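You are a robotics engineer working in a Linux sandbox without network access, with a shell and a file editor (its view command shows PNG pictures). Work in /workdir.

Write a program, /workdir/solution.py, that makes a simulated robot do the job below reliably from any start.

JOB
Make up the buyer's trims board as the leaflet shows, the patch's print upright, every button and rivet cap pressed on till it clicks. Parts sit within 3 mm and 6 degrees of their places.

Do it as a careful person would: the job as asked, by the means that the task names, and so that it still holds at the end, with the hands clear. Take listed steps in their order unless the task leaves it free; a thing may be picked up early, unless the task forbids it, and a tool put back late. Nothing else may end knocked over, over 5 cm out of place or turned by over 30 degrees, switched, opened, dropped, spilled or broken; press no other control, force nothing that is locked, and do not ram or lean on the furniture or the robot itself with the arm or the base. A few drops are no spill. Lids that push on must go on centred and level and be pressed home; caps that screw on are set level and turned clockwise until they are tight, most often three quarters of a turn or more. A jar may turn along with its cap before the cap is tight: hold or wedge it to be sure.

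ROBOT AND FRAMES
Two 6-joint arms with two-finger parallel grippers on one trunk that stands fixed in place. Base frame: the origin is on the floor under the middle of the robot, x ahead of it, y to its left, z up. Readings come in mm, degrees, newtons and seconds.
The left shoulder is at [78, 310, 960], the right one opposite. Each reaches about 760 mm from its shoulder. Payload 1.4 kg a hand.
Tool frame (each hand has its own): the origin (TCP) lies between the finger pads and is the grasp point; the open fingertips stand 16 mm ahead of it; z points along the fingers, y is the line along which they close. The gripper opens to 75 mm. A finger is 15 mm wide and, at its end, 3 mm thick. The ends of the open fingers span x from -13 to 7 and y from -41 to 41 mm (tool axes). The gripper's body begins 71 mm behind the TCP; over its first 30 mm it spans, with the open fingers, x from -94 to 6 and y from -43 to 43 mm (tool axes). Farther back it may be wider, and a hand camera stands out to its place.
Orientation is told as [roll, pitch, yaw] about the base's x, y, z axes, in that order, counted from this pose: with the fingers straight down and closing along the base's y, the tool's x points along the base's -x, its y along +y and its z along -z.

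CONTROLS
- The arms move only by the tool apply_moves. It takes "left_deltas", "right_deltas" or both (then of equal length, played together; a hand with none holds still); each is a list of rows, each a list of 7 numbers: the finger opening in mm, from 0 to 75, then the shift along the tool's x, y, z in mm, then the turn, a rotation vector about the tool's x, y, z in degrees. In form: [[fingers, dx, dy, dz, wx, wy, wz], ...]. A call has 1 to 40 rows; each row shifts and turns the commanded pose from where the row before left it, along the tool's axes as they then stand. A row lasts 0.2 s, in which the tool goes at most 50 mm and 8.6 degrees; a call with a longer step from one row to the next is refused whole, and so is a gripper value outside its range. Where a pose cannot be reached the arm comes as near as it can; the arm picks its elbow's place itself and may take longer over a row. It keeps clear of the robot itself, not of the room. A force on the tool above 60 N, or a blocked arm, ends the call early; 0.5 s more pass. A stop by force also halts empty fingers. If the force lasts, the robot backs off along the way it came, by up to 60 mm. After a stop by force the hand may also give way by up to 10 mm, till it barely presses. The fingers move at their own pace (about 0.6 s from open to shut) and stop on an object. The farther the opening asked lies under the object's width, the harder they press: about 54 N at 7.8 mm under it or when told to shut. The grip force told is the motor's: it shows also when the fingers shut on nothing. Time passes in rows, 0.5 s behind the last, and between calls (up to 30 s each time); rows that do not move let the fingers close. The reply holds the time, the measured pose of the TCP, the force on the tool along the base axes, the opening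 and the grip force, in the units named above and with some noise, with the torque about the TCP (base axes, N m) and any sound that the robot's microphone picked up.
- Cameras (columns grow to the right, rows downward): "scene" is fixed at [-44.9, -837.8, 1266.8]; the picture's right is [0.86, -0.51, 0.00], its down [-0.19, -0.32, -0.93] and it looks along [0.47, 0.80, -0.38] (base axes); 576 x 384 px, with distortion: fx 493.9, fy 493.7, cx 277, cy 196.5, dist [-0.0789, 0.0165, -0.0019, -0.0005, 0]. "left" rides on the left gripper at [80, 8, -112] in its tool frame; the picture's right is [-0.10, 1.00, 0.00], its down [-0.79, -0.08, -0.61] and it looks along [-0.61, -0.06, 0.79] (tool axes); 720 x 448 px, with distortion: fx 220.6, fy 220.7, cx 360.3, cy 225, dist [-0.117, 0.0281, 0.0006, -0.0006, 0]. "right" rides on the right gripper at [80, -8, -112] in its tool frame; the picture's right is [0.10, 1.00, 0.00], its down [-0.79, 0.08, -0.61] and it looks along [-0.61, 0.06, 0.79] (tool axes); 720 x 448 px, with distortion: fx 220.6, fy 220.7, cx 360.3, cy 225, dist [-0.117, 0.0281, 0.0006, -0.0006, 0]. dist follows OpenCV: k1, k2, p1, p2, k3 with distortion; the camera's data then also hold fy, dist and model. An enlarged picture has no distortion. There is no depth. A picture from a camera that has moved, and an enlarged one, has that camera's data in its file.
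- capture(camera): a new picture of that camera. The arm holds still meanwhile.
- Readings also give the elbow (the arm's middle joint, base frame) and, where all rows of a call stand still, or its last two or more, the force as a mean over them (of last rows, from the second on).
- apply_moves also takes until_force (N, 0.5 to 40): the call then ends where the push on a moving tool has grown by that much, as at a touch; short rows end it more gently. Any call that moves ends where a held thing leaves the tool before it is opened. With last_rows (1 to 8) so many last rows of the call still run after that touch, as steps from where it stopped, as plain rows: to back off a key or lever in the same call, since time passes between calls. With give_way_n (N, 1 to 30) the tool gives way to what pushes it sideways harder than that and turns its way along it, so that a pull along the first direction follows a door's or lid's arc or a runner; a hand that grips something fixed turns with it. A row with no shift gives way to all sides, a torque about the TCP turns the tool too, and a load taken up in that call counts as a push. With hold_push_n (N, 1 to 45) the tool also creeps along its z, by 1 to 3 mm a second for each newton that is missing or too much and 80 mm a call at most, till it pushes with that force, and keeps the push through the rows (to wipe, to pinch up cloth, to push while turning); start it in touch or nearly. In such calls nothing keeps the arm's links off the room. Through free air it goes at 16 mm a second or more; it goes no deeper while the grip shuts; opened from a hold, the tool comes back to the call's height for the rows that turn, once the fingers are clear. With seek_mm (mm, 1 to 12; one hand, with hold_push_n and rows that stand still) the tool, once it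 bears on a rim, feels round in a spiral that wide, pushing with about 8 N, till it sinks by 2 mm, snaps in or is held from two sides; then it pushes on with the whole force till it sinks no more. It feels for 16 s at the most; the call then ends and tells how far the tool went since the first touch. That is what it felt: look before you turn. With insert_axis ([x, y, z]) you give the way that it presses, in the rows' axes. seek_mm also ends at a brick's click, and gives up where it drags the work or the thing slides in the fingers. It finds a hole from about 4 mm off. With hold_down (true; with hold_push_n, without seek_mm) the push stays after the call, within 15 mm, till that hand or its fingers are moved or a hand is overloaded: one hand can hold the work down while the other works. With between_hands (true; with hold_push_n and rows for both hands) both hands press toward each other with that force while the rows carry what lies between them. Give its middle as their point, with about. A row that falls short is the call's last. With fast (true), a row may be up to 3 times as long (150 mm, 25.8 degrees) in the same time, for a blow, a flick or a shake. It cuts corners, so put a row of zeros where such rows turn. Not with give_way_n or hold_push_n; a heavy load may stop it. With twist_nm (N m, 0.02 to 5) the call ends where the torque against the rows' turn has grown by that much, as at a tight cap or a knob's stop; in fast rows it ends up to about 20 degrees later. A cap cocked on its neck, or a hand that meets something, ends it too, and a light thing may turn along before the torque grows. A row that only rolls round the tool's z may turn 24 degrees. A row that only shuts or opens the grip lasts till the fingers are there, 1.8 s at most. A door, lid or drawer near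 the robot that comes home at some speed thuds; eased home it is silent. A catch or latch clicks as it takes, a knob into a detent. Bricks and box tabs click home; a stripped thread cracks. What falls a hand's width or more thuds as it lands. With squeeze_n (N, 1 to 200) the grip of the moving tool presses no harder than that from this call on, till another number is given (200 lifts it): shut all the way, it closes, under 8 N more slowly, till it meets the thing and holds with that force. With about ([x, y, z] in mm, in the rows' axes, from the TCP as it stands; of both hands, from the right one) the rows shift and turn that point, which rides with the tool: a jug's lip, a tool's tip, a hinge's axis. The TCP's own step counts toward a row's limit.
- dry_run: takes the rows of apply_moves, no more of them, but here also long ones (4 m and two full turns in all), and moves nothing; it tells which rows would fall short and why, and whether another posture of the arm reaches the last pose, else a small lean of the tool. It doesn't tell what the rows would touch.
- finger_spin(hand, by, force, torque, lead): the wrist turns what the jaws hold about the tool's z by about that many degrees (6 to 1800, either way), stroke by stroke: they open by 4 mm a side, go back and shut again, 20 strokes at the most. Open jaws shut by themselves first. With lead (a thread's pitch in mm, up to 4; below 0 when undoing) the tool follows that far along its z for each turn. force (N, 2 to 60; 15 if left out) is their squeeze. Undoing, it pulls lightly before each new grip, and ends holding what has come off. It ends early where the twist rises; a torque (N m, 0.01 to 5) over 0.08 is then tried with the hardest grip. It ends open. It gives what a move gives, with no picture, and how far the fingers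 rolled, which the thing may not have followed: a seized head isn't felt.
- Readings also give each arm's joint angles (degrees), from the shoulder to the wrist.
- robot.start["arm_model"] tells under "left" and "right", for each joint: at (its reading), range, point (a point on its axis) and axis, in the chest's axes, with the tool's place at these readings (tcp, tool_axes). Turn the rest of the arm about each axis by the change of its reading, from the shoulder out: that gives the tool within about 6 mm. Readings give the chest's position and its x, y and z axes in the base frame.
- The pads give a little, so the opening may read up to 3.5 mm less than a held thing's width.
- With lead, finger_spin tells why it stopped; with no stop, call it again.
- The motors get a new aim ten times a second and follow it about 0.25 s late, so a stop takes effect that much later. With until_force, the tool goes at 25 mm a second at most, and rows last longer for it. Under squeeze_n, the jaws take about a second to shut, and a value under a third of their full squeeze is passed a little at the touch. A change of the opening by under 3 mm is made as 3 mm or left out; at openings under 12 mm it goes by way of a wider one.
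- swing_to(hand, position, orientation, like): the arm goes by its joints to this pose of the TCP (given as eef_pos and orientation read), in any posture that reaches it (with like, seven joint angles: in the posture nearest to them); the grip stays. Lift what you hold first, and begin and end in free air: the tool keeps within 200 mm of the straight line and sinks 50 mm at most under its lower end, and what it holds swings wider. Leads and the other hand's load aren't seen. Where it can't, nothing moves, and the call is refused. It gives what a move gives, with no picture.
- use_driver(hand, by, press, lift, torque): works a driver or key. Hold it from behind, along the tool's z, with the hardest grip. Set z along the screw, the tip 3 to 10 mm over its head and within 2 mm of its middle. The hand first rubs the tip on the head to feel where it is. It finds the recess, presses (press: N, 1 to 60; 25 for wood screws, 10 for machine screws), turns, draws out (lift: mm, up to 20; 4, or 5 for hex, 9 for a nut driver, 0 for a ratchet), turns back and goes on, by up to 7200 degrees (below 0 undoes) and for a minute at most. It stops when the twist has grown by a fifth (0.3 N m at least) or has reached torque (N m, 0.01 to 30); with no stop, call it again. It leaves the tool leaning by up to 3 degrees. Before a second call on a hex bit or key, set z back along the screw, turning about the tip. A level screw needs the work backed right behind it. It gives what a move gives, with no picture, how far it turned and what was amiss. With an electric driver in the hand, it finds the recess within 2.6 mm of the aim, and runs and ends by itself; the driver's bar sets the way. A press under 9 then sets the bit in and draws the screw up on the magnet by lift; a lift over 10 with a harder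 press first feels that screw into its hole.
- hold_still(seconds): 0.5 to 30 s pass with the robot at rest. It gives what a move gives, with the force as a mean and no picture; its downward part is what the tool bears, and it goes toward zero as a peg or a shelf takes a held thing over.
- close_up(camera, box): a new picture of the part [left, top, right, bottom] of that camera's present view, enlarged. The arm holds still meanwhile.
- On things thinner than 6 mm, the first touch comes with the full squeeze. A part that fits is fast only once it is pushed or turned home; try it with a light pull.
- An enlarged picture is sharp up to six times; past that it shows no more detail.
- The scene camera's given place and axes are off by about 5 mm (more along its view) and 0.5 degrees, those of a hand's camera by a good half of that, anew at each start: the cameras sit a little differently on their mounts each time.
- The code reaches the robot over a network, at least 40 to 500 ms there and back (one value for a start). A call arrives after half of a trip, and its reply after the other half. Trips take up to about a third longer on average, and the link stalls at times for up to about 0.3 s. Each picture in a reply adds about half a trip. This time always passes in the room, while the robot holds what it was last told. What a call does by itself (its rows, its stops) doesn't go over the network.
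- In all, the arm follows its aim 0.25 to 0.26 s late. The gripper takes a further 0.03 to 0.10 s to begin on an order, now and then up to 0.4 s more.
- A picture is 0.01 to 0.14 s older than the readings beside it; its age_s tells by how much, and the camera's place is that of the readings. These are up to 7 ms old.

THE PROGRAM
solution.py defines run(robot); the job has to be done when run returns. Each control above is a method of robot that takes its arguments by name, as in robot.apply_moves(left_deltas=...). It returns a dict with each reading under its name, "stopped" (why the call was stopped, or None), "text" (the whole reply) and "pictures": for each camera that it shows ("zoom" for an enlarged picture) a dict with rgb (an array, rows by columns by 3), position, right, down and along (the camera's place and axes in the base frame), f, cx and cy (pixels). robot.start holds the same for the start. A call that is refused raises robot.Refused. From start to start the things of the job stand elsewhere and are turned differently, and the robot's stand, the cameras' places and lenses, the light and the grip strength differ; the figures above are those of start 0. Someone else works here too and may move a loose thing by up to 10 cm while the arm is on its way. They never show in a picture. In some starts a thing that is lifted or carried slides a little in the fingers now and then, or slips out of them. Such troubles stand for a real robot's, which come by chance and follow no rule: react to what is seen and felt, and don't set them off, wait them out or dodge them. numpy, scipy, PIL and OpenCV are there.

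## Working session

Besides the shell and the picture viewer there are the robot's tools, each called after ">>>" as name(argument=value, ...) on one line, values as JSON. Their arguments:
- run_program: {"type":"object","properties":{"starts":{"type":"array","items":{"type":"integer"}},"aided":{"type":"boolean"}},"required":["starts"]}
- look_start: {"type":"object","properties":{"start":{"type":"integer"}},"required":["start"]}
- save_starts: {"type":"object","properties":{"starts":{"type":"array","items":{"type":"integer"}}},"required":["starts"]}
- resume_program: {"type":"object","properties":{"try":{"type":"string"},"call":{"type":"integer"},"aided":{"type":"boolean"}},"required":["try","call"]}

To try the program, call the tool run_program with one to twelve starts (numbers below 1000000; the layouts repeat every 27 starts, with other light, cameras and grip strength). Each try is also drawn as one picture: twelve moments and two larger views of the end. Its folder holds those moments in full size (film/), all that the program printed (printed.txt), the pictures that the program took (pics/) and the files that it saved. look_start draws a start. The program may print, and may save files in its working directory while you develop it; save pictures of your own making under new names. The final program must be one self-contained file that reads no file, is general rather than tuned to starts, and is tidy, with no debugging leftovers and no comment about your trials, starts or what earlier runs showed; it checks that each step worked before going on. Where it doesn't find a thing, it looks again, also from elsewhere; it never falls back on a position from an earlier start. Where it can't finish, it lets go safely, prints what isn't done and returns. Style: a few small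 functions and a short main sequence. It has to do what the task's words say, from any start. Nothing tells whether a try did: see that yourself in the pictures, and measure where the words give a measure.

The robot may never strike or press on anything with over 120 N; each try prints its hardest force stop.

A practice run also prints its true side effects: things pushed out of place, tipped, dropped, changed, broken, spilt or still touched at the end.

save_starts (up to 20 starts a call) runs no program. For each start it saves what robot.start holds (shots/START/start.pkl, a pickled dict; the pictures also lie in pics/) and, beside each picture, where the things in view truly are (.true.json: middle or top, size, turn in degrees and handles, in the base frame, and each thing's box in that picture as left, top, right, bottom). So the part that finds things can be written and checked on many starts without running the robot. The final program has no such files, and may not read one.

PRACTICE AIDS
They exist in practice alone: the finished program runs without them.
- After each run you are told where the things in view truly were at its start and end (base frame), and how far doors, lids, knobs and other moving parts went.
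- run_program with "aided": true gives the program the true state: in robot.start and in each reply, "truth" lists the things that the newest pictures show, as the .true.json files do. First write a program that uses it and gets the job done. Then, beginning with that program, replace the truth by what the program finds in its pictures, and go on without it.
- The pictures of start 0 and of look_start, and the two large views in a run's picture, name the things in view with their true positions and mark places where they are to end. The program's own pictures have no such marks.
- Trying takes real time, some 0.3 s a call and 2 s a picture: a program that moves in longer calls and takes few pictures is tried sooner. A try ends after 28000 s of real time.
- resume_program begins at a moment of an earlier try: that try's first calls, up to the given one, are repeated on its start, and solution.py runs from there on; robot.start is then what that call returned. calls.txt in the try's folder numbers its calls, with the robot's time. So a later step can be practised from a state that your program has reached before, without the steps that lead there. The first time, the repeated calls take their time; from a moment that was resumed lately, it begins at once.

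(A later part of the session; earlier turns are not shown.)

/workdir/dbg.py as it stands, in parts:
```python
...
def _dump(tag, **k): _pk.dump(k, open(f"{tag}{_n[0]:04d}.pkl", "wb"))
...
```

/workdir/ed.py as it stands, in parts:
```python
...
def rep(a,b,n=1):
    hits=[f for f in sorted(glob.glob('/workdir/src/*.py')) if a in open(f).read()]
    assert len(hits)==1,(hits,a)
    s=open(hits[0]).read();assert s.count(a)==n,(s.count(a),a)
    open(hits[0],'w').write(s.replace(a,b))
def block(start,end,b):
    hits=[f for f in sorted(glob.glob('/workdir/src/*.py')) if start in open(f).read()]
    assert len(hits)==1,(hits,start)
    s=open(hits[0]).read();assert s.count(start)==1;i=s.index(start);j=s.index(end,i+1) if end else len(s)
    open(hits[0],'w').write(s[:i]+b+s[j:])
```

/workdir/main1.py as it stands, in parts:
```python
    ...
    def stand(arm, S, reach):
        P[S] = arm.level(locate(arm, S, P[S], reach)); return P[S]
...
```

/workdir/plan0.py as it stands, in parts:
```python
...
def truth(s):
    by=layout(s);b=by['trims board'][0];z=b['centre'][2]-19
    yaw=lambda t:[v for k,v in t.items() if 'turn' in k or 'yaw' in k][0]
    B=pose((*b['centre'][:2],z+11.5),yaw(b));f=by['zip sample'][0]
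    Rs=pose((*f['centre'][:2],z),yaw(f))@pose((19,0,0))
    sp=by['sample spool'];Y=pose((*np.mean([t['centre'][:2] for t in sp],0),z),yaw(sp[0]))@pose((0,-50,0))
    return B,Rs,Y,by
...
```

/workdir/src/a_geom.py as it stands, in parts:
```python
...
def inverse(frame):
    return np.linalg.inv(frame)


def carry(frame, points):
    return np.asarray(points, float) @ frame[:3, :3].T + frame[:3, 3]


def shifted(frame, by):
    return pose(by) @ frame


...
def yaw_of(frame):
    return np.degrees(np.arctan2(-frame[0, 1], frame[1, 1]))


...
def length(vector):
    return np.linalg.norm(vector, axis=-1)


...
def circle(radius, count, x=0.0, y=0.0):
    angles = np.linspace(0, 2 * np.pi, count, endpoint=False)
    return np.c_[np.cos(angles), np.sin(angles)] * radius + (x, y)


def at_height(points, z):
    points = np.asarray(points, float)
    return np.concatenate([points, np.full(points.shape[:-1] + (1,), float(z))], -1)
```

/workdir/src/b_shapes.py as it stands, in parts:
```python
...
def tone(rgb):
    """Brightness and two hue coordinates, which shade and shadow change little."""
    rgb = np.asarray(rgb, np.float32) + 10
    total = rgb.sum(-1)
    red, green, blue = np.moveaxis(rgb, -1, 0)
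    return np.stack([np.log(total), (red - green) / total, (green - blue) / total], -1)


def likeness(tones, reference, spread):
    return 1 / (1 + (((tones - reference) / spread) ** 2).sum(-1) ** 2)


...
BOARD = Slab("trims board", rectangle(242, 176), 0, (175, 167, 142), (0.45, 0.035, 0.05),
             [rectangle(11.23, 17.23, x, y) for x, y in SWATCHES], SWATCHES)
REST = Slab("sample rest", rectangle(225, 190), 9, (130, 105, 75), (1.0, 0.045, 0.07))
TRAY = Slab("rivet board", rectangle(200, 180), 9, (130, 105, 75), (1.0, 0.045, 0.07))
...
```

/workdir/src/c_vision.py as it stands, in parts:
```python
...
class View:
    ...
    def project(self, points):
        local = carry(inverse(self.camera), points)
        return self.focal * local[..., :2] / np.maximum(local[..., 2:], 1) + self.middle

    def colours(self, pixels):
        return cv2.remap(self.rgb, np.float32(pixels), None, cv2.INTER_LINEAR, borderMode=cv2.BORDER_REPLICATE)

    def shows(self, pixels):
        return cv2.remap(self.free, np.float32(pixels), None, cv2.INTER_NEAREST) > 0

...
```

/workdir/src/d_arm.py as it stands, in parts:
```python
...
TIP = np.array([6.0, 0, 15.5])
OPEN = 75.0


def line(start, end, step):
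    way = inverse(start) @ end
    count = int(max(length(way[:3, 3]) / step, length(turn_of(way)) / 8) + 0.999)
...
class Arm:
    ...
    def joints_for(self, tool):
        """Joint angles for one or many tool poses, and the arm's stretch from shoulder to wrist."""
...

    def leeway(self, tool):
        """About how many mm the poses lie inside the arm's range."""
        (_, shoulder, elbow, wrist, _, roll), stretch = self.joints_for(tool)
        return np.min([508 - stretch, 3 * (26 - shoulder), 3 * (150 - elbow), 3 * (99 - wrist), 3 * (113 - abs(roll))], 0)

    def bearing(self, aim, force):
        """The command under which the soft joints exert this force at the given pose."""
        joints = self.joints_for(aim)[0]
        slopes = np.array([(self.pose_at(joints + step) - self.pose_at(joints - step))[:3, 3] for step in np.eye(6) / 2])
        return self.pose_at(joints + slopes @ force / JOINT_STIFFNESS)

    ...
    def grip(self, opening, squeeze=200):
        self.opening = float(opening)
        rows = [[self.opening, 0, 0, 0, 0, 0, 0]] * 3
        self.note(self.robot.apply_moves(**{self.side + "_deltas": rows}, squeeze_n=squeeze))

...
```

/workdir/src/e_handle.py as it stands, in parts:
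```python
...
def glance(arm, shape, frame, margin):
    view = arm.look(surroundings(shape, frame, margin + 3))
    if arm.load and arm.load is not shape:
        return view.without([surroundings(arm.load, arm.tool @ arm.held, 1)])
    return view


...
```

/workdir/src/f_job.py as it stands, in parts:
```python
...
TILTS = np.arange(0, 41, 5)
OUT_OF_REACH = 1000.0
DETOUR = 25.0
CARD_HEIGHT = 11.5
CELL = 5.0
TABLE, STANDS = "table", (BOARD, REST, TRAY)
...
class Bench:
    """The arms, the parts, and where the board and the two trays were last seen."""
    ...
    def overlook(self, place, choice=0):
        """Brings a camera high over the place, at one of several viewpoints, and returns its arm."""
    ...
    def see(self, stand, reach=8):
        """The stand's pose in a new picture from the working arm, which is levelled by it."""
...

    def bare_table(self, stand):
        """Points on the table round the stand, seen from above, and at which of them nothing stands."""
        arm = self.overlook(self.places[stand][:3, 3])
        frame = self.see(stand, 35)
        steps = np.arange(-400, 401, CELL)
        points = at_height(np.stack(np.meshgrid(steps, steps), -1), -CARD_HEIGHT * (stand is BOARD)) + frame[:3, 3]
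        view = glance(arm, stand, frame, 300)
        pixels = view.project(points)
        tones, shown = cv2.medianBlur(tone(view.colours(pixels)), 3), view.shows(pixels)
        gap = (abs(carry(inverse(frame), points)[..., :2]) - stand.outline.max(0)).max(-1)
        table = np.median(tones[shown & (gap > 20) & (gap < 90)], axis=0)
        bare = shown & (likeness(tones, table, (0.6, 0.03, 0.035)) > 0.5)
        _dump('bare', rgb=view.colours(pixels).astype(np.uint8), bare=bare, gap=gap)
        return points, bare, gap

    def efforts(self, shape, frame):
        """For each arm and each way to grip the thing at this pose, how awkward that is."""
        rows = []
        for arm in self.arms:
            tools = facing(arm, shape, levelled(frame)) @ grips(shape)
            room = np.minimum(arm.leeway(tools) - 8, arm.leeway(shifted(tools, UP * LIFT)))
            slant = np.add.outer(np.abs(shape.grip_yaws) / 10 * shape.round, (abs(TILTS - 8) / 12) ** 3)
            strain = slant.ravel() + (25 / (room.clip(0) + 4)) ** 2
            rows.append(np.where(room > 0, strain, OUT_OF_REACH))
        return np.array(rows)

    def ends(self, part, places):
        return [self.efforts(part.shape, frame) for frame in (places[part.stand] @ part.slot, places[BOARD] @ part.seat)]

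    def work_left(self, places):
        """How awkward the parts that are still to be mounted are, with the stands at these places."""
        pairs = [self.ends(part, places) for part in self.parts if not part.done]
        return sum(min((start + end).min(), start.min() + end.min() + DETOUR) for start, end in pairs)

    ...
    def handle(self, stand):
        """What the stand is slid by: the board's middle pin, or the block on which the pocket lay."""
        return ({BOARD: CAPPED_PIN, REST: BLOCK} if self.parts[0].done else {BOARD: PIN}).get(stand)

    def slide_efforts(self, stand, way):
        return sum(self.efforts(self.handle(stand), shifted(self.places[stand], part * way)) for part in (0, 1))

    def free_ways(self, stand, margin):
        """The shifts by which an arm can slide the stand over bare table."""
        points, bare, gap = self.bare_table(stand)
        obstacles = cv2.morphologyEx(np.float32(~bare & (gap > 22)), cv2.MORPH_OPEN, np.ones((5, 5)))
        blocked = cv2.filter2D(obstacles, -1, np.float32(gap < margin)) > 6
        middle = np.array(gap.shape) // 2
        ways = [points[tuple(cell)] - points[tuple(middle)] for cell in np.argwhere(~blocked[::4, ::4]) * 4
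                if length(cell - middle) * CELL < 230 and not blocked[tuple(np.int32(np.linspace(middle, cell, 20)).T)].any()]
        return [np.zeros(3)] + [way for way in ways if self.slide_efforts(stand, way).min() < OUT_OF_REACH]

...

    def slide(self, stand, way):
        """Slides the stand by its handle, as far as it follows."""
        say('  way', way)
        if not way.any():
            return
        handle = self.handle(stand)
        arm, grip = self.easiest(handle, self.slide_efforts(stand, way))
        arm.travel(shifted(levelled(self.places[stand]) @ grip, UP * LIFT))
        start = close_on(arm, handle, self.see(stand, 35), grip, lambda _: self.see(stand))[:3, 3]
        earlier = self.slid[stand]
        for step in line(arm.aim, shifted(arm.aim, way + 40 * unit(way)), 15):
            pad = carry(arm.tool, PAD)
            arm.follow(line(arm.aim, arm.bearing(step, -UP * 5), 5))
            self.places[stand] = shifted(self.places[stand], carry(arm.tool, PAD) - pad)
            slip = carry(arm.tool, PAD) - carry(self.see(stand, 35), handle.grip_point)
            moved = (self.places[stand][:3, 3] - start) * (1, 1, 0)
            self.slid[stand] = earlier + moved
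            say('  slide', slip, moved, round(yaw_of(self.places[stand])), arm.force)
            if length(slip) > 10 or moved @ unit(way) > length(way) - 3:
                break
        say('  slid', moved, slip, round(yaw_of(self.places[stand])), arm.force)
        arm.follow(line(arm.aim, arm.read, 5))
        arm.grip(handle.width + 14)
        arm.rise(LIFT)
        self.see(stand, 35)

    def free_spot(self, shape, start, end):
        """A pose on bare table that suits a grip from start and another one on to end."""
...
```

```bash
cd /workdir; cat dbg.py; cat plan1.py; cat sm.py; cat ed.py; ls; ls runs | tail -30
```

```text
import pickle as _pk, time as _tm, collections as _co
np.set_printoptions(precision=2, suppress=True, linewidth=250)
_log = open("log.txt", "w")
_n = [0, 0]
def say(*a): print(f"[{_n[0]}/{_n[1]}]", *a, file=_log, flush=True)
def _dump(tag, **k): _pk.dump(k, open(f"{tag}{_n[0]:04d}.pkl", "wb"))
_fit = best_fit
def best_fit(view, shape, frame, reach, *a, **k):
    T, q = _fit(view, shape, frame, reach, *a, **k)
    _n[0] += 1
    _dump("fit", views=[dict(png=cv2.imencode('.jpg', v.raw, [1, 97, cv2.IMWRITE_JPEG_SAMPLING_FACTOR, cv2.IMWRITE_JPEG_SAMPLING_FACTOR_444])[1], f=v.focal, c=v.middle, camera=v.camera, free=cv2.imencode('.png', np.uint8(v.free))[1]) for v in [view]],
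          name=shape.name, T0=frame, T=T, q=q, reach=reach, a=a)
    return T, q
_vi = View.__init__
def _init(self, picture, camera):
    _vi(self, picture, camera); self.raw = picture["rgb"]
View.__init__ = _init
_KNOWN = ("time_s", "_eef_pos", "_orientation", "_contact_force", "_mean force", "_ft_torque", "_grip_width", "_grip_force", "_joint angles", "_elbow", "joints allow", "chest", "stops so far")
_T = _co.Counter()
class _Robot:
    def __init__(self, r): self.r, self.start, self.Refused = r, r.start, r.Refused
    def __getattr__(self, name):
        def call(**k):
            t = _tm.time(); _n[1] += 1
            reply = getattr(self.r, name)(**k); _T[name] += _tm.time() - t; _T['n_' + name] += 1
            odd = [x for x in reply.get("text", "").split("\n") if x.strip() and not any(k in x.split(":")[0] for k in _KNOWN)]
            if odd and (name == "apply_moves" or "heard" in reply["text"] or reply.get("stopped")): say("TEXT", name, " | ".join(odd)[:300])
            return reply
        return call
_run = run
def run(robot):
    t = _tm.time()
    try: _run(_Robot(robot))
    except Exception:
        import traceback; tb = traceback.format_exc(); say(tb); print("CRASH", tb[-250:])
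    finally: say("TIME", round(_tm.time() - t), {k: round(v) for k, v in _T.items()})
_mount = Bench.mount
def _m(self, part):
    try: _mount(self, part)
    except Lost as e:
        say('GIVEN UP', e); print('GIVEN UP', e)
        if self.busy.load: self.put_aside(part)
        if not part.shape.round: raise
Bench.mount = _m
_ti = Trouble.__init__
def _t(self, *a):
    _ti(self, *a)
    if 'expected' not in str(a): say('  (trouble)', str(a[0])[:60])
Trouble.__init__ = _t
import pickle,sys,time,glob,plan0
exec(''.join(open(f).read() for f in sorted(glob.glob('src/[a-f]_*.py'))))
say=lambda *a:None
for s in range(27):
    b=Bench(plan0.R);B,Rs,Y,_=plan0.truth(s);b.places={BOARD:B,REST:Rs,TRAY:Y};o=[f'{s:2d}']
    b.free_ways=lambda st,m:[np.zeros(3)]+[w for x in range(0,221,20) for y in (-20,0,20) for w in [np.array([-x,y,0.])] if b.places[st][0,3]-x>350 and b.slide_efforts(st,w).min()<1000]
    def slide(st,w):
        if w.any(): o.append(f'<{st.name[0]}{w[:2].astype(int)}t{TILTS[b.slide_efforts(st,w).argmin()%9]}>');b.places[st]=shifted(b.places[st],w)
        else: o.append('<>')
    b.slide=slide;t=time.time()
    for p in b.parts:
        for st in b.slid: b.draw_near(st)
        a,e=b.ends(p,b.places)
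        f=lambda x:'X' if x.min()>=1000 else 'LR'[x.argmin()//x.shape[1]]+str(TILTS[x.argmin()%9])
        o.append(f(a)+'>'+f(e) if (a+e).min()>a.min()+e.min()+DETOUR else f(a+e))
        p.done=True;p.stand=BOARD
    print(*o,round(time.time()-t))
import sys,re,glob
f=sorted(glob.glob('/workdir/runs/*'+sys.argv[1]))[-1]+'/log.txt'
pat=sys.argv[2] if len(sys.argv)>2 else None
out=[];ms=[]
for l in open(f):
    l=re.sub(r' +',' ',l.rstrip()).replace('[ ','[').replace(' ]',']')
    if re.match(r'\[\d+/\d+\] miss',l): ms.append(l.split()[-1]);continue
    if re.match(r'\[\d+/\d+\] slide \[',l): continue
    if ms: out.append('   miss '+' '.join(ms));ms=[]
    out.append(l[:170])
txt='\n'.join(out)
secs=re.split(r'\n(?=\[\d+/\d+\] =====)',txt)
print('\n'.join(s for s in secs if not pat or re.search(pat,s)))
import glob
def rep(a,b,n=1):
    hits=[f for f in sorted(glob.glob('/workdir/src/*.py')) if a in open(f).read()]
    assert len(hits)==1,(hits,a)
    s=open(hits[0]).read();assert s.count(a)==n,(s.count(a),a)
    open(hits[0],'w').write(s.replace(a,b))
def block(start,end,b):
    hits=[f for f in sorted(glob.glob('/workdir/src/*.py')) if start in open(f).read()]
    assert len(hits)==1,(hits,start)
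    s=open(hits[0]).read();assert s.count(start)==1;i=s.index(start);j=s.index(end,i+1) if end else len(s)
    open(hits[0],'w').write(s[:i]+b+s[j:])
b.py
dbg.py
dev.py
ed.py
kin.py
lg.sh
lib0.py
log.txt
main0.py
main1.py
main2.py
mainD.py
mainP.py
mainQ.py
mainS.py
mk.sh
mont.py
pics
plan0.py
plan1.py
r2.py
reach.py
runs
shots
sm.py
solution.py
src
src_ctx3
st.py
start0
t1.py
t10.py
t11.py
t12.py
t13.py
t2.py
t3.py
t4.py
t5.py
t6.py
t7.py
t8.py
t9.py
tab.py
trk.py
v.py
vv.py
w.py
z.py
028_start3
028_start7
029_start3
029_start7
030_start3
030_start7
031_start19
031_start7
032_start19
033_start12
033_start18
033_start7
033_start9
034_start12
034_start19
034_start7
034_start9
035_start1
035_start10
035_start11
035_start13
035_start15
035_start16
035_start17
035_start2
035_start20
035_start5
035_start6
035_start8
036_start5
```

View /workdir/start0/pics/000_scene.png

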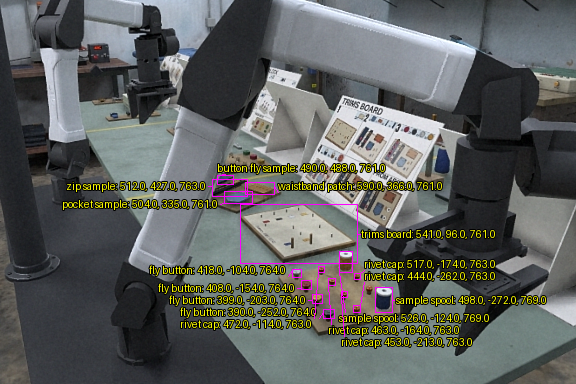

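```bash
cd /workdir && cat b.py plan0.py; ls runs/035_start1/bare* runs/035_start16/bare* runs/035_start13/bare*; N=2 python3 b.py 035_start1 035_start16 035_start13; python3 sm.py 035_start1 | head -60
```

```text
from v import *
out=[]
for r in sys.argv[1:]:
  for f in sorted(glob.glob(rundir(r)+'/bare*.pkl'))[:int(os.environ.get('N',9))]:
    d=pickle.load(open(f,'rb'));im=d['rgb'].copy();m=im.copy();m[~d['bare']]=m[~d['bare']]*0.4+np.array([150,0,0]);m[abs(d['gap'])<3]=(255,255,0)
    for x in (im,m): out.append(cv2.resize(x.transpose(1,0,2)[::-1,::-1,::-1],None,fx=2.5,fy=2.5,interpolation=cv2.INTER_NEAREST))
mont(out,4,'/tmp/a.png')
from v import *
exec(open('/workdir/src/d_arm.py').read())
from reach import layout
class R: start=pickle.load(open('/workdir/shots/0/start.pkl','rb'))
L,Rt=Arm(R,'left'),Arm(R,'right')
def truth(s):
    by=layout(s);b=by['trims board'][0];z=b['centre'][2]-19
    yaw=lambda t:[v for k,v in t.items() if 'turn' in k or 'yaw' in k][0]
    B=pose((*b['centre'][:2],z+11.5),yaw(b));f=by['zip sample'][0]
    Rs=pose((*f['centre'][:2],z),yaw(f))@pose((19,0,0))
    sp=by['sample spool'];Y=pose((*np.mean([t['centre'][:2] for t in sp],0),z),yaw(sp[0]))@pose((0,-50,0))
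    return B,Rs,Y,by
if __name__=='__main__':
  PAD=np.array([3,0,12.5]);T=np.arange(0,41,5)
  def tools(F,g): return np.array([pose(F[:3,3]-hand_axes(yaw_of(F)+g,t)@PAD,axes=hand_axes(yaw_of(F)+g,t)) for t in T])
  def ok(a,F,g): X=tools(F,g);return np.minimum(a.leeway(X),a.leeway(pose(UP*50)@X)+8)>15
  S=[('fly',(-83,0),(-94,6),90),('zip',(-19,0),(-40,6),90),('pat',(62,53),(55,55),0),('poc',(62,-36),(22,-24),90)]
  for s in range(27):
    B,Rs,Y,by=truth(s);o=f'{s:2d} B{B[:2,3].astype(int)} {yaw_of(B):4.0f} R{Rs[:2,3].astype(int)} {yaw_of(Rs):4.0f} Y{Y[:2,3].astype(int)}'
    for n,a,b,g in S:
        p=[ok(L,Rs@pose((*a,19)),g+k) for k in(0,180)];q=[ok(L,B@pose((*b,2)),g+k) for k in(0,180)];r=[ok(Rt,B@pose((*b,2)),g+k) for k in(0,180)]
        d=(p[0]&q[0])|(p[1]&q[1])
        o+=' '+(f'{T[d][0]:3d}' if d.any() else ('P' if not np.any(p) else '-')+('Q' if not np.any(q) else '-')+('r' if np.any(r) else '-'))
    pins=[(-94,60),(-94,-48),(-40,73),(-40,-61),(26,55),(83,55),(92,-6),(92,-54)]
    rr=length(carry(B,at_height(pins,0))[:,:2]-Rt.base[:2]);ry=length(carry(Y,at_height([(-75,-60),(75,-60),(-75,50),(75,50)],0))[:,:2]-Rt.base[:2])
    print(o,' pins r %d-%d'%(rr.min(),rr.max()),'tray %d-%d'%(ry.min(),ry.max()))
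runs/035_start1/bare0008.pkl
runs/035_start1/bare0039.pkl
runs/035_start1/bare0045.pkl
runs/035_start1/bare0051.pkl
runs/035_start1/bare0057.pkl
runs/035_start1/bare0063.pkl
runs/035_start1/bare0069.pkl
runs/035_start1/bare0075.pkl
runs/035_start1/bare0081.pkl
runs/035_start1/bare0087.pkl
runs/035_start1/bare0093.pkl
runs/035_start1/bare0099.pkl
runs/035_start1/bare0105.pkl
runs/035_start1/bare0106.pkl
runs/035_start13/bare0009.pkl
runs/035_start13/bare0044.pkl
runs/035_start13/bare0191.pkl
runs/035_start13/bare0193.pkl
runs/035_start13/bare0195.pkl
runs/035_start16/bare0010.pkl
runs/035_start16/bare0038.pkl
runs/035_start16/bare0134.pkl
[7/45] survey [(array([0., 0., 0.]), 0), (array([447., 89., 763.]), 162), (array([548., 399., 745.]), -83), (array([524., -159., 745.]), -76)]
[7/46] tones [5.75 0.1 0.21 6.04 0.01 0. 5.21 0.01 -0.01 5.51 0.4 0.02]
[7/46] tones [5.35 0.14 0.23 4.97 -0.03 -0.12]
[7/46] ===== pocket [22. -24.]
[7/46] ===== work trims board 1166
[8/52] way [-80. 0. 0.]
[8/52] grip left yaw 165 tilt 10 0.2
   miss 3.05 0.5 0.43
[12/64] gripped [-0.17 -0.26 0.2] 2.6
[19/78] slid [-88.9 -1.54 -0.] [-0.34 0.01 -0.54] 163 [4.6 -1. 6.5]
[20/82] grip left yaw 90 tilt 10 0.2
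   miss 0.75 0.66
[23/94] pinch 54.8 54.6
[23/94] gripped [-0.97 0.87 -0.03] 54.6
[25/99] held q0.95 [-0.27 0.93 0.65] [-2.9 -0.9 -0.4] 54.6
   miss 1.8 1.47 0.24
[30/108] held q0.96 [-0.02 0.11 0.37] [2.6 1.8 0.4] 54.6
[30/108] lowered [0.26 -0.26 8.29 0.24 0. 6.97] 5.3
   miss 0.96
[33/113] held q0.94 [-0.38 0.67 1.98] [2.4 -2.7 1.4] 54.6
[33/113] lowered [-0.98 -0.1 8.04 -1.04 0.83 9.84] 6.6
   miss 0.57
[36/118] held q0.92 [-0.05 -0.2 0.02] [-1.1 -0.2 -0.] 54.8
[36/118] lowered [-0.09 0.68 7.58 -0.09 0.78 7.56] 6.9
[38/123] seat [-0.05 0.56 -0.33 -0.05 0.79 -0.31]
[38/124] ===== patch [55. 55.]
[38/124] ===== work sample rest 1049
[39/129] way [0. 0. 0.]
[39/129] (trouble) neither arm reaches there
[39/129] TROUBLE neither arm reaches there
[44/138] hunted [0.47 -2.48 0.19] -83 0
[44/138] ===== work sample rest 1053
[45/142] way [0. 0. 0.]
[45/142] (trouble) neither arm reaches there
[45/142] TROUBLE neither arm reaches there
[50/151] hunted [0.61 -2.46 -0.08] -83 0
[50/151] ===== work sample rest 1053
[51/155] way [0. 0. 0.]
[51/155] (trouble) neither arm reaches there
[51/155] TROUBLE neither arm reaches there
[56/164] hunted [0.61 -2.45 -0.12] -83 1
[56/164] ===== work sample rest 1053
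[57/168] way [0. 0. 0.]
[57/168] (trouble) neither arm reaches there
[57/168] TROUBLE neither arm reaches there
[62/177] hunted [0.68 -2.51 -0.27] -83 1
[62/177] ===== work sample rest 1053
[63/181] way [0. 0. 0.]
[63/181] (trouble) neither arm reaches there
[63/181] TROUBLE neither arm reaches there
[68/190] hunted [0.85 -2.49 -0.36] -83 0
[68/190] ===== work sample rest 1053
[69/194] way [0. 0. 0.]
[69/194] (trouble) neither arm reaches there
[69/194] TROUBLE neither arm reaches there
[74/203] hunted [0.28 -2.44 0.08] -83 1
[74/203] ===== work sample rest 1053
[75/207] way [0. 0. 0.]
[75/207] (trouble) neither arm reaches there
[75/207] TROUBLE neither arm reaches there
```

View /tmp/a.png

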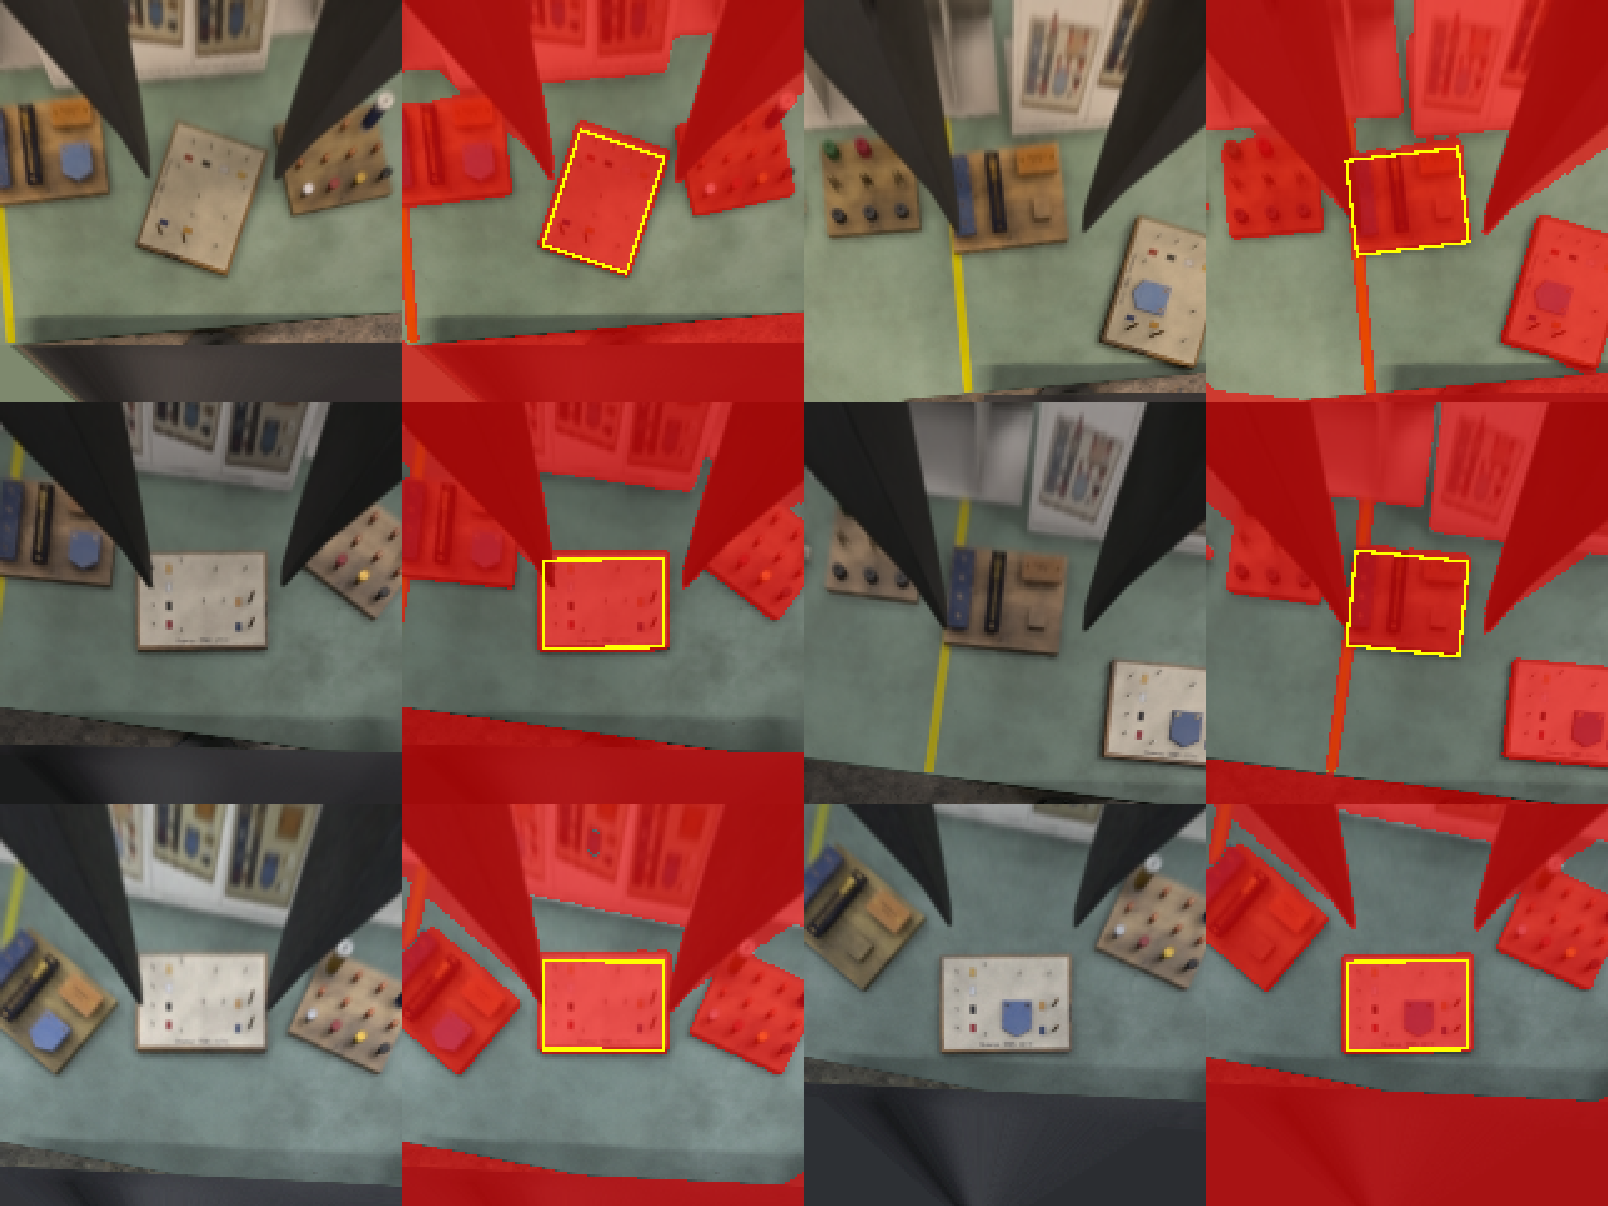

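```bash
cd /workdir && cp -r src src_ctx4 && python3 - <<'E'
from ed import *
rep('''OPEN = 75.0
''','''OPEN = 75.0
HAND_CORNERS = np.array([(x, side * y, z, 1) for side in (-1, 1)
                         for x, y, z in ((97, 25, -95), (97, 25, -129), (7, 50, -71), (-94, 50, -71), (0, 41, 16))]).T
PLATFORM_FRONT, PLATFORM_TOP = 172.0, 865.0
''')
block('''    def leeway(self, tool):''','''    def bearing(''','''    def leeway(self, tool):
        """About how many mm the poses lie inside the arm's range and clear of the robot's platform."""
        (_, shoulder, elbow, wrist, _, roll), stretch = self.joints_for(tool)
        corners = tool @ HAND_CORNERS
        clear = np.maximum(corners[:, 0] - PLATFORM_FRONT, corners[:, 2] - PLATFORM_TOP).min(1)
        return np.min([clear, 508 - stretch, 3 * (26 - shoulder), 3 * (150 - elbow), 3 * (99 - wrist), 3 * (113 - abs(roll))], 0)

''')
block('''    def bare_table(self, stand):''','''    def efforts(''','''    def bare_table(self, stand):
        """Points on the table round the stand, at which of them nothing is seen to stand, and their gaps to the stand."""
        arm = self.overlook(self.places[stand][:3, 3])
        frame = self.see(stand, 35)
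        steps = np.arange(-400, 401, CELL)
        points = at_height(np.stack(np.meshgrid(steps, steps), -1), -CARD_HEIGHT * (stand is BOARD)) + frame[:3, 3]
        gap = (abs(carry(inverse(frame), points)[..., :2]) - stand.outline.max(0)).max(-1)
        bare = np.zeros(gap.shape, bool)
        for opening in (0, OPEN):
            view = glance(arm, stand, frame, 300)
            pixels = view.project(points)
            tones, shown = cv2.medianBlur(tone(view.colours(pixels)), 3), view.shows(pixels)
            table = np.median(tones[shown & (gap > 20) & (gap < 90)], axis=0)
            bare |= shown & (likeness(tones, table, (0.6, 0.03, 0.035)) > 0.5)
            if arm.load:
                break
            arm.grip(opening, 20)
        _dump('bare', rgb=view.colours(pixels).astype(np.uint8), bare=bare, gap=gap)
        return points, bare, gap

''')
block('''    def free_ways(self, stand, margin):''','''    def slide(self, stand, way):''','''    def best_way(self, stand, cost):
        """The shift of least cost by which an arm can slide the stand over bare table."""
        points, bare, gap = self.bare_table(stand)
        obstacles = cv2.morphologyEx(np.uint8(~bare & (gap > 22)), cv2.MORPH_OPEN, np.ones((7, 7)))
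        room = cv2.erode(cv2.distanceTransform(1 - obstacles, cv2.DIST_L2, 3) * CELL, np.uint8(gap < 0))
        middle = np.array(gap.shape) // 2
        best, least = np.zeros(3), cost(np.zeros(3))
        for cell in np.argwhere(room[::4, ::4] > CELL) * 4:
            way = points[tuple(cell)] - points[tuple(middle)]
            space = room[tuple(np.int32(np.linspace(middle, cell, 20)).T)].min()
            if space > CELL and length(way) < 230 and self.slide_efforts(stand, way).min() < OUT_OF_REACH:
                total = cost(way) + 300 / min(space, 25)
                if total < least:
                    best, least = way, total
        return best

    def draw_near(self, stand):
        """Slides the stand to where the arms reach its parts, if that is worth it."""
        def work(way):
            return self.work_left({**self.places, stand: shifted(self.places[stand], way)}) + length(way) / 3

        worth = work(np.zeros(3)) - 2 * DETOUR
        if self.handle(stand) and worth > 0 and min(map(work, at_height([*circle(60, 8), *circle(140, 8)], 0))) < worth:
            say('===== work', stand.name, round(worth + 2 * DETOUR))
            self.slide(stand, self.best_way(stand, work))

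    def put_back(self, stand):
        if length(self.slid[stand]) > 25:
            say('===== put back', stand.name, self.slid[stand])
            self.slide(stand, self.best_way(stand, lambda way: 2 * length(way + self.slid[stand])))

''')
E
cat > plan1.py <<'E'
import pickle,sys,time,glob,plan0
exec(''.join(open(f).read() for f in sorted(glob.glob('src/[a-f]_*.py'))))
say=lambda *a:None
def bare_table(self,stand):
    frame=self.places[stand];steps=np.arange(-400,401,CELL)
    points=at_height(np.stack(np.meshgrid(steps,steps),-1),-CARD_HEIGHT*(stand is BOARD))+frame[:3,3]
    g=lambda st:(abs(carry(inverse(self.places[st]),points)[...,:2])-st.outline.max(0)).max(-1)
    bare=(points[...,0]>215)&(points[...,0]<700)&np.all([g(st)>6 for st in STANDS],0)&(points[...,1]<self.R0[1,3]+170)
    return points,bare,g(stand)
Bench.bare_table=bare_table
for s in map(int,sys.argv[1:]) if sys.argv[1:] else range(27):
    b=Bench(plan0.R);B,Rs,Y,_=plan0.truth(s);b.places={BOARD:B,REST:Rs,TRAY:Y};b.R0=Rs;o=[f'{s:2d} {B[0,3]:.0f}/{yaw_of(B):.0f}']
    def slide(st,w):
        if w.any(): o.append(f'<{st.name[0]}{w[:2].astype(int)}t{TILTS[b.slide_efforts(st,w).argmin()%9]}>');b.places[st]=shifted(b.places[st],w)
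        else: o.append('<>')
    b.slide=slide;t=time.time()
    for p in b.parts:
        for st in b.slid: b.draw_near(st)
        a,e=b.ends(p,b.places)
        f=lambda x:'X' if x.min()>=1000 else 'LR'[x.argmin()//x.shape[1]]+str(TILTS[x.argmin()%9])+('!%d'%x.min() if x.min()>20 else '')
        if (a+e).min()>a.min()+e.min()+DETOUR:
            try: sp=b.free_spot(p.shape,a,e);m=b.efforts(p.shape,sp);o.append(f(a+m)+'>'+f(m+e))
            except Trouble: o.append('NOSPOT')
        else: o.append(f(a+e))
        p.done=True;p.stand=BOARD
    print(*o,round(time.time()-t))
E
time python3 plan1.py
```

```text
 0 541/-95 <t[-180  -20]t15> L5 <s[-40   0]t10> L15 L10 L10 R30 L20 R25 R20 R25 R15 R15 R10 R15 R10 R15 R10 5
 1 448/161 <t[-60 -20]t10> L10 <s[-60   0]t10> L5 L10 L15 R15 R20 R25 R30 R15 R25 R10 R10 R20 R20 R25 R20 8
 2 414/163 L5 L5 L10 L10 R20 R25 R35!23 R10>L15 R15 R15>L10 R15 R15 R25 R25 R25 R30 5
 3 590/-93 <t[-160  -20]t25> L20 <s[-60   0]t10> L0>R10 L15 L10 R20 R15 R10 R10 R15 R10 R10 R10 R15 R15 R15 R15 6
 4 438/-87 X L0 L5 L10 L20 L10 L30 L15 L10 L15 L25 L35!23 L20 L30 L15 R20 6
 5 501/-78 <t[-100  -60]t15> L10 L20 L10 L5 R25 R20 R15 R10 R20 R15 R20 R25 R25 R30 R25 R35!24 9
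 6 520/147 <t[-120   20]t20> L10 L20 L15 L20 R10 R15 R20 R25 R10 R25 R10 R5 R15 R15 R15 R25 3
 7 531/-95 <t[-180    0]t15> L10 <s[-80   0]t10> L10 L10 L10 R35!23 L30 R25 R25 R25 R15 R15 R10 R20 R15 R25 R10 7
 8 431/167 L10 L35!50 L15 L20 L25 L20 L30 L25 R20 L35!23 R15 R15 R25 R25 R25 R30 5
 9 352/79 L10>L10 <s[-40   0]t10> L5 NOSPOT NOSPOT R0 R5 R0 R5 R0 R10 R5 R5 R10 R10 R15 R15 5
10 544/-105 <t[-120  -20]t25> L15 <s[-100    0]t15> L5>R15 L15 L10 R25 R20 R15 R15 R20 R10 R10 R10 R10 R10 R15 R10 5
11 451/-176 L15 <s[-60 -20]t15> L0 L10 L20 L25 L20 L35!24 L20 L20 L25 R15 R10 R25 R20 R15 R20 5
12 562/-97 <t[-120   20]t20> L25 <s[-80   0]t15> L15>R10 L20 L20 R20 R15 R15 R10 R15 R10 R10 R10 R10 R10 R15 R10 5
13 502/-87 <t[-140  -40]t10> L5 L10>L10 L10 L20 R30 R25 R20 R20 R25 R10 R15 R10 R15 R15 R20 R10 4
14 543/89 <t[-100  -20]t25> L20>R15 <s[-120    0]t20> L10 L10>L25 L10>L40!41 R10 R10 R10 R10 R10 R15 R10 R15 R15 R15 R20 R25 7
15 425/164 L10 <s[-60   0]t10> L15 L15 L20 R20 L15 L30 L20 R15 L30 R15 R10 R25 R20 R20 R25 5
16 450/-88 <t[-40 -60]t10> L10 <s[-80   0]t10> L25 L10 L10 R25 R20 R15 R15 R20 R15 R15 R10 R25 R20 R30 R15 7
17 440/175 L10 L10 L10 L15 L30 L15 R10>L15 L20 L15 L25 R15 R10 R25 R25 R20 R25 4
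18 427/13 <t[-60 -60]t10> L10>L5 L0 L10>L10 L20>L5 R5 R5 R5 R5 R20 R10 R25 R30 R15 R20 R25 R25 8
19 346/170 L10 L0 L10 L10 R15 R25 R30 L25 R10 R30 R10 R0 R20 R15 R15 R25 5
20 450/13 L20>R15 L15 L25>R10 L25>R10 R10 R10 R10 R10 R15 R10 R20 R30 R15 R20 R30 R25 3
21 403/162 L5 L5 L10 L10 R20 R25 R30 L35!23 R20 R35!24 R15 R15 R25 R25 R30 R25 6
22 499/-5 <t[-120  -60]t10> L10>L5 L0 L15>R10 L15>R10 R15 R10 R5 R5 R20 R15 R25 R30 R25 R25 R30 R25 10
23 544/-95 <t[-200  -20]t15> L5 L30!45>R10 L15 L15 R35!24 L25 R30 R25 R25 R15 R15 R10 R25 R20 R30 R15 7
24 457/22 L5>L20 L10 L5>L10 L20>R5 R10 R10 R10 R10 R15 R15 R25 R35!25 R20 R25 R35!24 R30 8
25 463/-9 L0 L10 L5 L0 L25 L10 R15 R10 L15 R15 L30 R5>L20 R25 R30 L25 R30 6
26 420/-9 L0 L10 L5 L5 <t[-40 -40]t10> R20 R15 R5 R5 L20 R10 R25 R30!20 R15 R20 R25 R20 5
real	2m39.022s
user	2m36.171s
sys	0m0.136s
```

```bash
cd /workdir && python3 - <<'E'
import pickle,sys,time,glob,plan0
exec(''.join(open(f).read() for f in sorted(glob.glob('src/[a-f]_*.py'))))
np.set_printoptions(precision=0,suppress=True,linewidth=200)
for s,k in ((4,0),(9,2),(9,3),(14,3),(23,1),(8,1)):
    b=Bench(plan0.R);B,Rs,Y,_=plan0.truth(s);b.places={BOARD:B,REST:Rs,TRAY:Y}
    p=b.parts[k];print(s,p.shape.name,B[:3,3],yaw_of(B),Rs[:3,3],yaw_of(Rs))
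    for F in (Rs@p.slot,B@p.seat):
        print(F[:3,3]);print(b.efforts(p.shape,F))
E
python3 sm.py 033_start9 | grep -E "=====|grip |spot|TROUBLE|way" | head -40
```

```text
4 pocket [438. 222. 754.] -87.0 [339. 520. 743.] -109.99999999999999
[283. 474. 760.]
[[1000. 1000. 1000. 1000. 1000. 1000. 1000. 1000. 1000. 1000. 1000. 1000. 1000. 1000. 1000. 1000. 1000. 1000.]
 [1000. 1000. 1000. 1000. 1000. 1000. 1000. 1000. 1000. 1000. 1000. 1000. 1000. 1000. 1000. 1000. 1000. 1000.]]
[415. 199. 754.]
[[   0.    0.    0.    0.    1.    3.    6.   12.   19. 1000. 1000. 1000. 1000. 1000. 1000. 1000. 1000. 1000.]
 [1000. 1000. 1000. 1000. 1000. 1000. 1000. 1000. 1000. 1000. 1000. 1000. 1000. 1000. 1000. 1000. 1000. 1000.]]
9 zip [352. -28. 742.] 79.0 [539. 263. 731.] -91.0
[539. 282. 748.]
[[1000.    3.    0.    0.    1.    3.    6.   11.   19. 1000. 1000. 1000. 1000. 1000. 1000. 1000. 1000. 1000.]
 [1000. 1000. 1000. 1000. 1000. 1000. 1000. 1000. 1000. 1000. 1000. 1000. 1000. 1000. 1000. 1000. 1000. 1000.]]
[338. -66. 742.]
[[1000. 1000. 1000. 1000. 1000. 1000. 1000. 1000. 1000.    1.    0.    0.    1.    2.    5.   15. 1000. 1000.]
 [1000. 1000. 1000. 1000. 1000. 1000. 1000. 1000. 1000.    0.    0.    0.    1.    2.    5.   15. 1000. 1000.]]
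9 fly [352. -28. 742.] 79.0 [539. 263. 731.] -91.0
[540. 346. 748.]
[[1000.    5.    1.    0.    1.    3.    6.   11.   19. 1000. 1000. 1000. 1000. 1000. 1000. 1000. 1000. 1000.]
 [1000. 1000. 1000. 1000. 1000. 1000. 1000. 1000. 1000. 1000. 1000. 1000. 1000. 1000. 1000. 1000. 1000. 1000.]]
[ 328. -119.  742.]
[[1000. 1000. 1000. 1000. 1000. 1000. 1000. 1000. 1000. 1000.   26.    2.    1.    5.   27. 1000. 1000. 1000.]
 [1000. 1000. 1000. 1000. 1000. 1000. 1000. 1000. 1000.    1.    0.    1.    1.    5.   27. 1000. 1000. 1000.]]
14 fly [543. -37. 760.] 89.00000000000001 [627. 255. 748.] -103.0
[645. 336. 765.]
[[1000. 1000. 1000. 1000. 1000. 1000.   10.   12.   19. 1000. 1000. 1000. 1000. 1000. 1000. 1000. 1000. 1000.]
 [1000. 1000. 1000. 1000. 1000. 1000. 1000. 1000. 1000. 1000. 1000. 1000. 1000. 1000. 1000. 1000. 1000. 1000.]]
[ 535. -131.  760.]
[[1000. 1000. 1000. 1000. 1000. 1000. 1000. 1000. 1000. 1000. 1000. 1000. 1000. 1000. 1000. 1000. 1000. 1000.]
 [1000. 1000. 1000. 1000. 1000. 1000. 1000. 1000. 1000. 1000. 1000.    9.    1.    1.    3.    6.   11.   19.]]
23 patch [544. 129. 746.] -95.0 [527. 422. 735.] -92.0
[578. 358. 752.]
[[1000. 1000. 1000. 1000. 1000. 1000. 1000. 1000. 1000. 1000. 1000. 1000. 1000. 1000. 1000.   40.   37.   45.]
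 [1000. 1000. 1000. 1000. 1000. 1000. 1000. 1000. 1000. 1000. 1000. 1000. 1000. 1000. 1000. 1000. 1000. 1000.]]
[594.  69. 746.]
[[1000. 1000. 1000. 1000. 1000. 1000. 1000. 1000. 1000. 1000. 1000. 1000. 1000. 1000. 1000. 1000. 1000. 1000.]
 [1000. 1000. 1000. 1000. 1000. 1000. 1000. 1000. 1000. 1000. 1000. 1000. 1000. 1000. 1000. 1000. 1000. 1000.]]
8 patch [431. 125. 756.] 167.0 [547. 397. 744.] -100.0
[588. 327. 761.]
[[1000. 1000. 1000. 1000. 1000. 1000. 1000. 1000. 1000. 1000. 1000. 1000. 1000. 1000. 1000. 1000.   39.   32.]
 [1000. 1000. 1000. 1000. 1000. 1000. 1000. 1000. 1000. 1000. 1000. 1000. 1000. 1000. 1000. 1000. 1000. 1000.]]
[365.  84. 756.]
[[1000. 1000. 1000. 1000. 1000. 1000. 1000. 1000. 1000.    0.    0.    0.    0.    1.    3.    7.   12.   20.]
 [  38. 1000. 1000. 1000. 1000. 1000. 1000. 1000. 1000.   23.    3.    1.    1.    1.    3.    7.   12.   20.]]
[7/46] ===== pocket [22. -24.]
[9/50] spot [329.51 209.87 730.57] 160 10.043336182561667 1134
[9/50] grip left yaw 90 tilt 10 0.6
[13/79] ===== work sample rest 1054
[14/84] way [-40. 0. 0.]
[14/84] grip left yaw 90 tilt 10 0.2
[23/108] grip left yaw -90 tilt 10 0.3
[36/132] TROUBLE the pocket does not sit well in the fingers
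[40/142] TROUBLE the pocket does not sit well in the fingers
[42/154] ===== patch [55. 55.]
[42/154] grip left yaw 180 tilt 5 0.9
[63/195] ===== zip [-40. 6.]
[64/201] spot [302.7 211.42 730.85] 160 14.468483743066239 108
[64/201] grip left yaw 90 tilt 10 0.5
[67/229] grip left yaw -90 tilt 10 0.4
[85/271] ===== fly [-94. 6.]
[87/277] spot [302.65 211.68 730.93] -20 15.80533682632546 108
[87/277] grip left yaw 90 tilt 10 0.5
[92/307] grip left yaw -90 tilt 15 1.2
[110/349] ===== gold button [-94. 60.]
[110/349] grip right yaw 0 tilt 5 0.2
[125/386] ===== silver button [-94. 24.]
[125/386] grip right yaw 0 tilt 5 0.1
[138/422] grip right yaw 0 tilt 10 0.1
[143/439] ===== black button [-94. -12.]
[143/439] grip right yaw 0 tilt 5 0.2
[154/471] grip right yaw 0 tilt 10 0.0
[159/488] ===== red button [-94. -48.]
[159/488] grip right yaw 0 tilt 10 0.1
[171/522] ===== rivet cap [-40. 73.]
[171/522] grip right yaw 0 tilt 10 0.1
[185/558] grip right yaw 0 tilt 10 0.0
[190/575] ===== rivet cap [-40. -61.]
[190/575] grip right yaw 0 tilt 10 0.1
[203/609] ===== rivet cap [26.5 55.]
[203/609] grip right yaw 0 tilt 10 0.1
[221/651] ===== rivet cap [83.5 55.]
[221/651] grip right yaw 0 tilt 10 0.2
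[234/687] ===== rivet cap [3. -6.]
[234/687] grip right yaw 0 tilt 10 0.1
```

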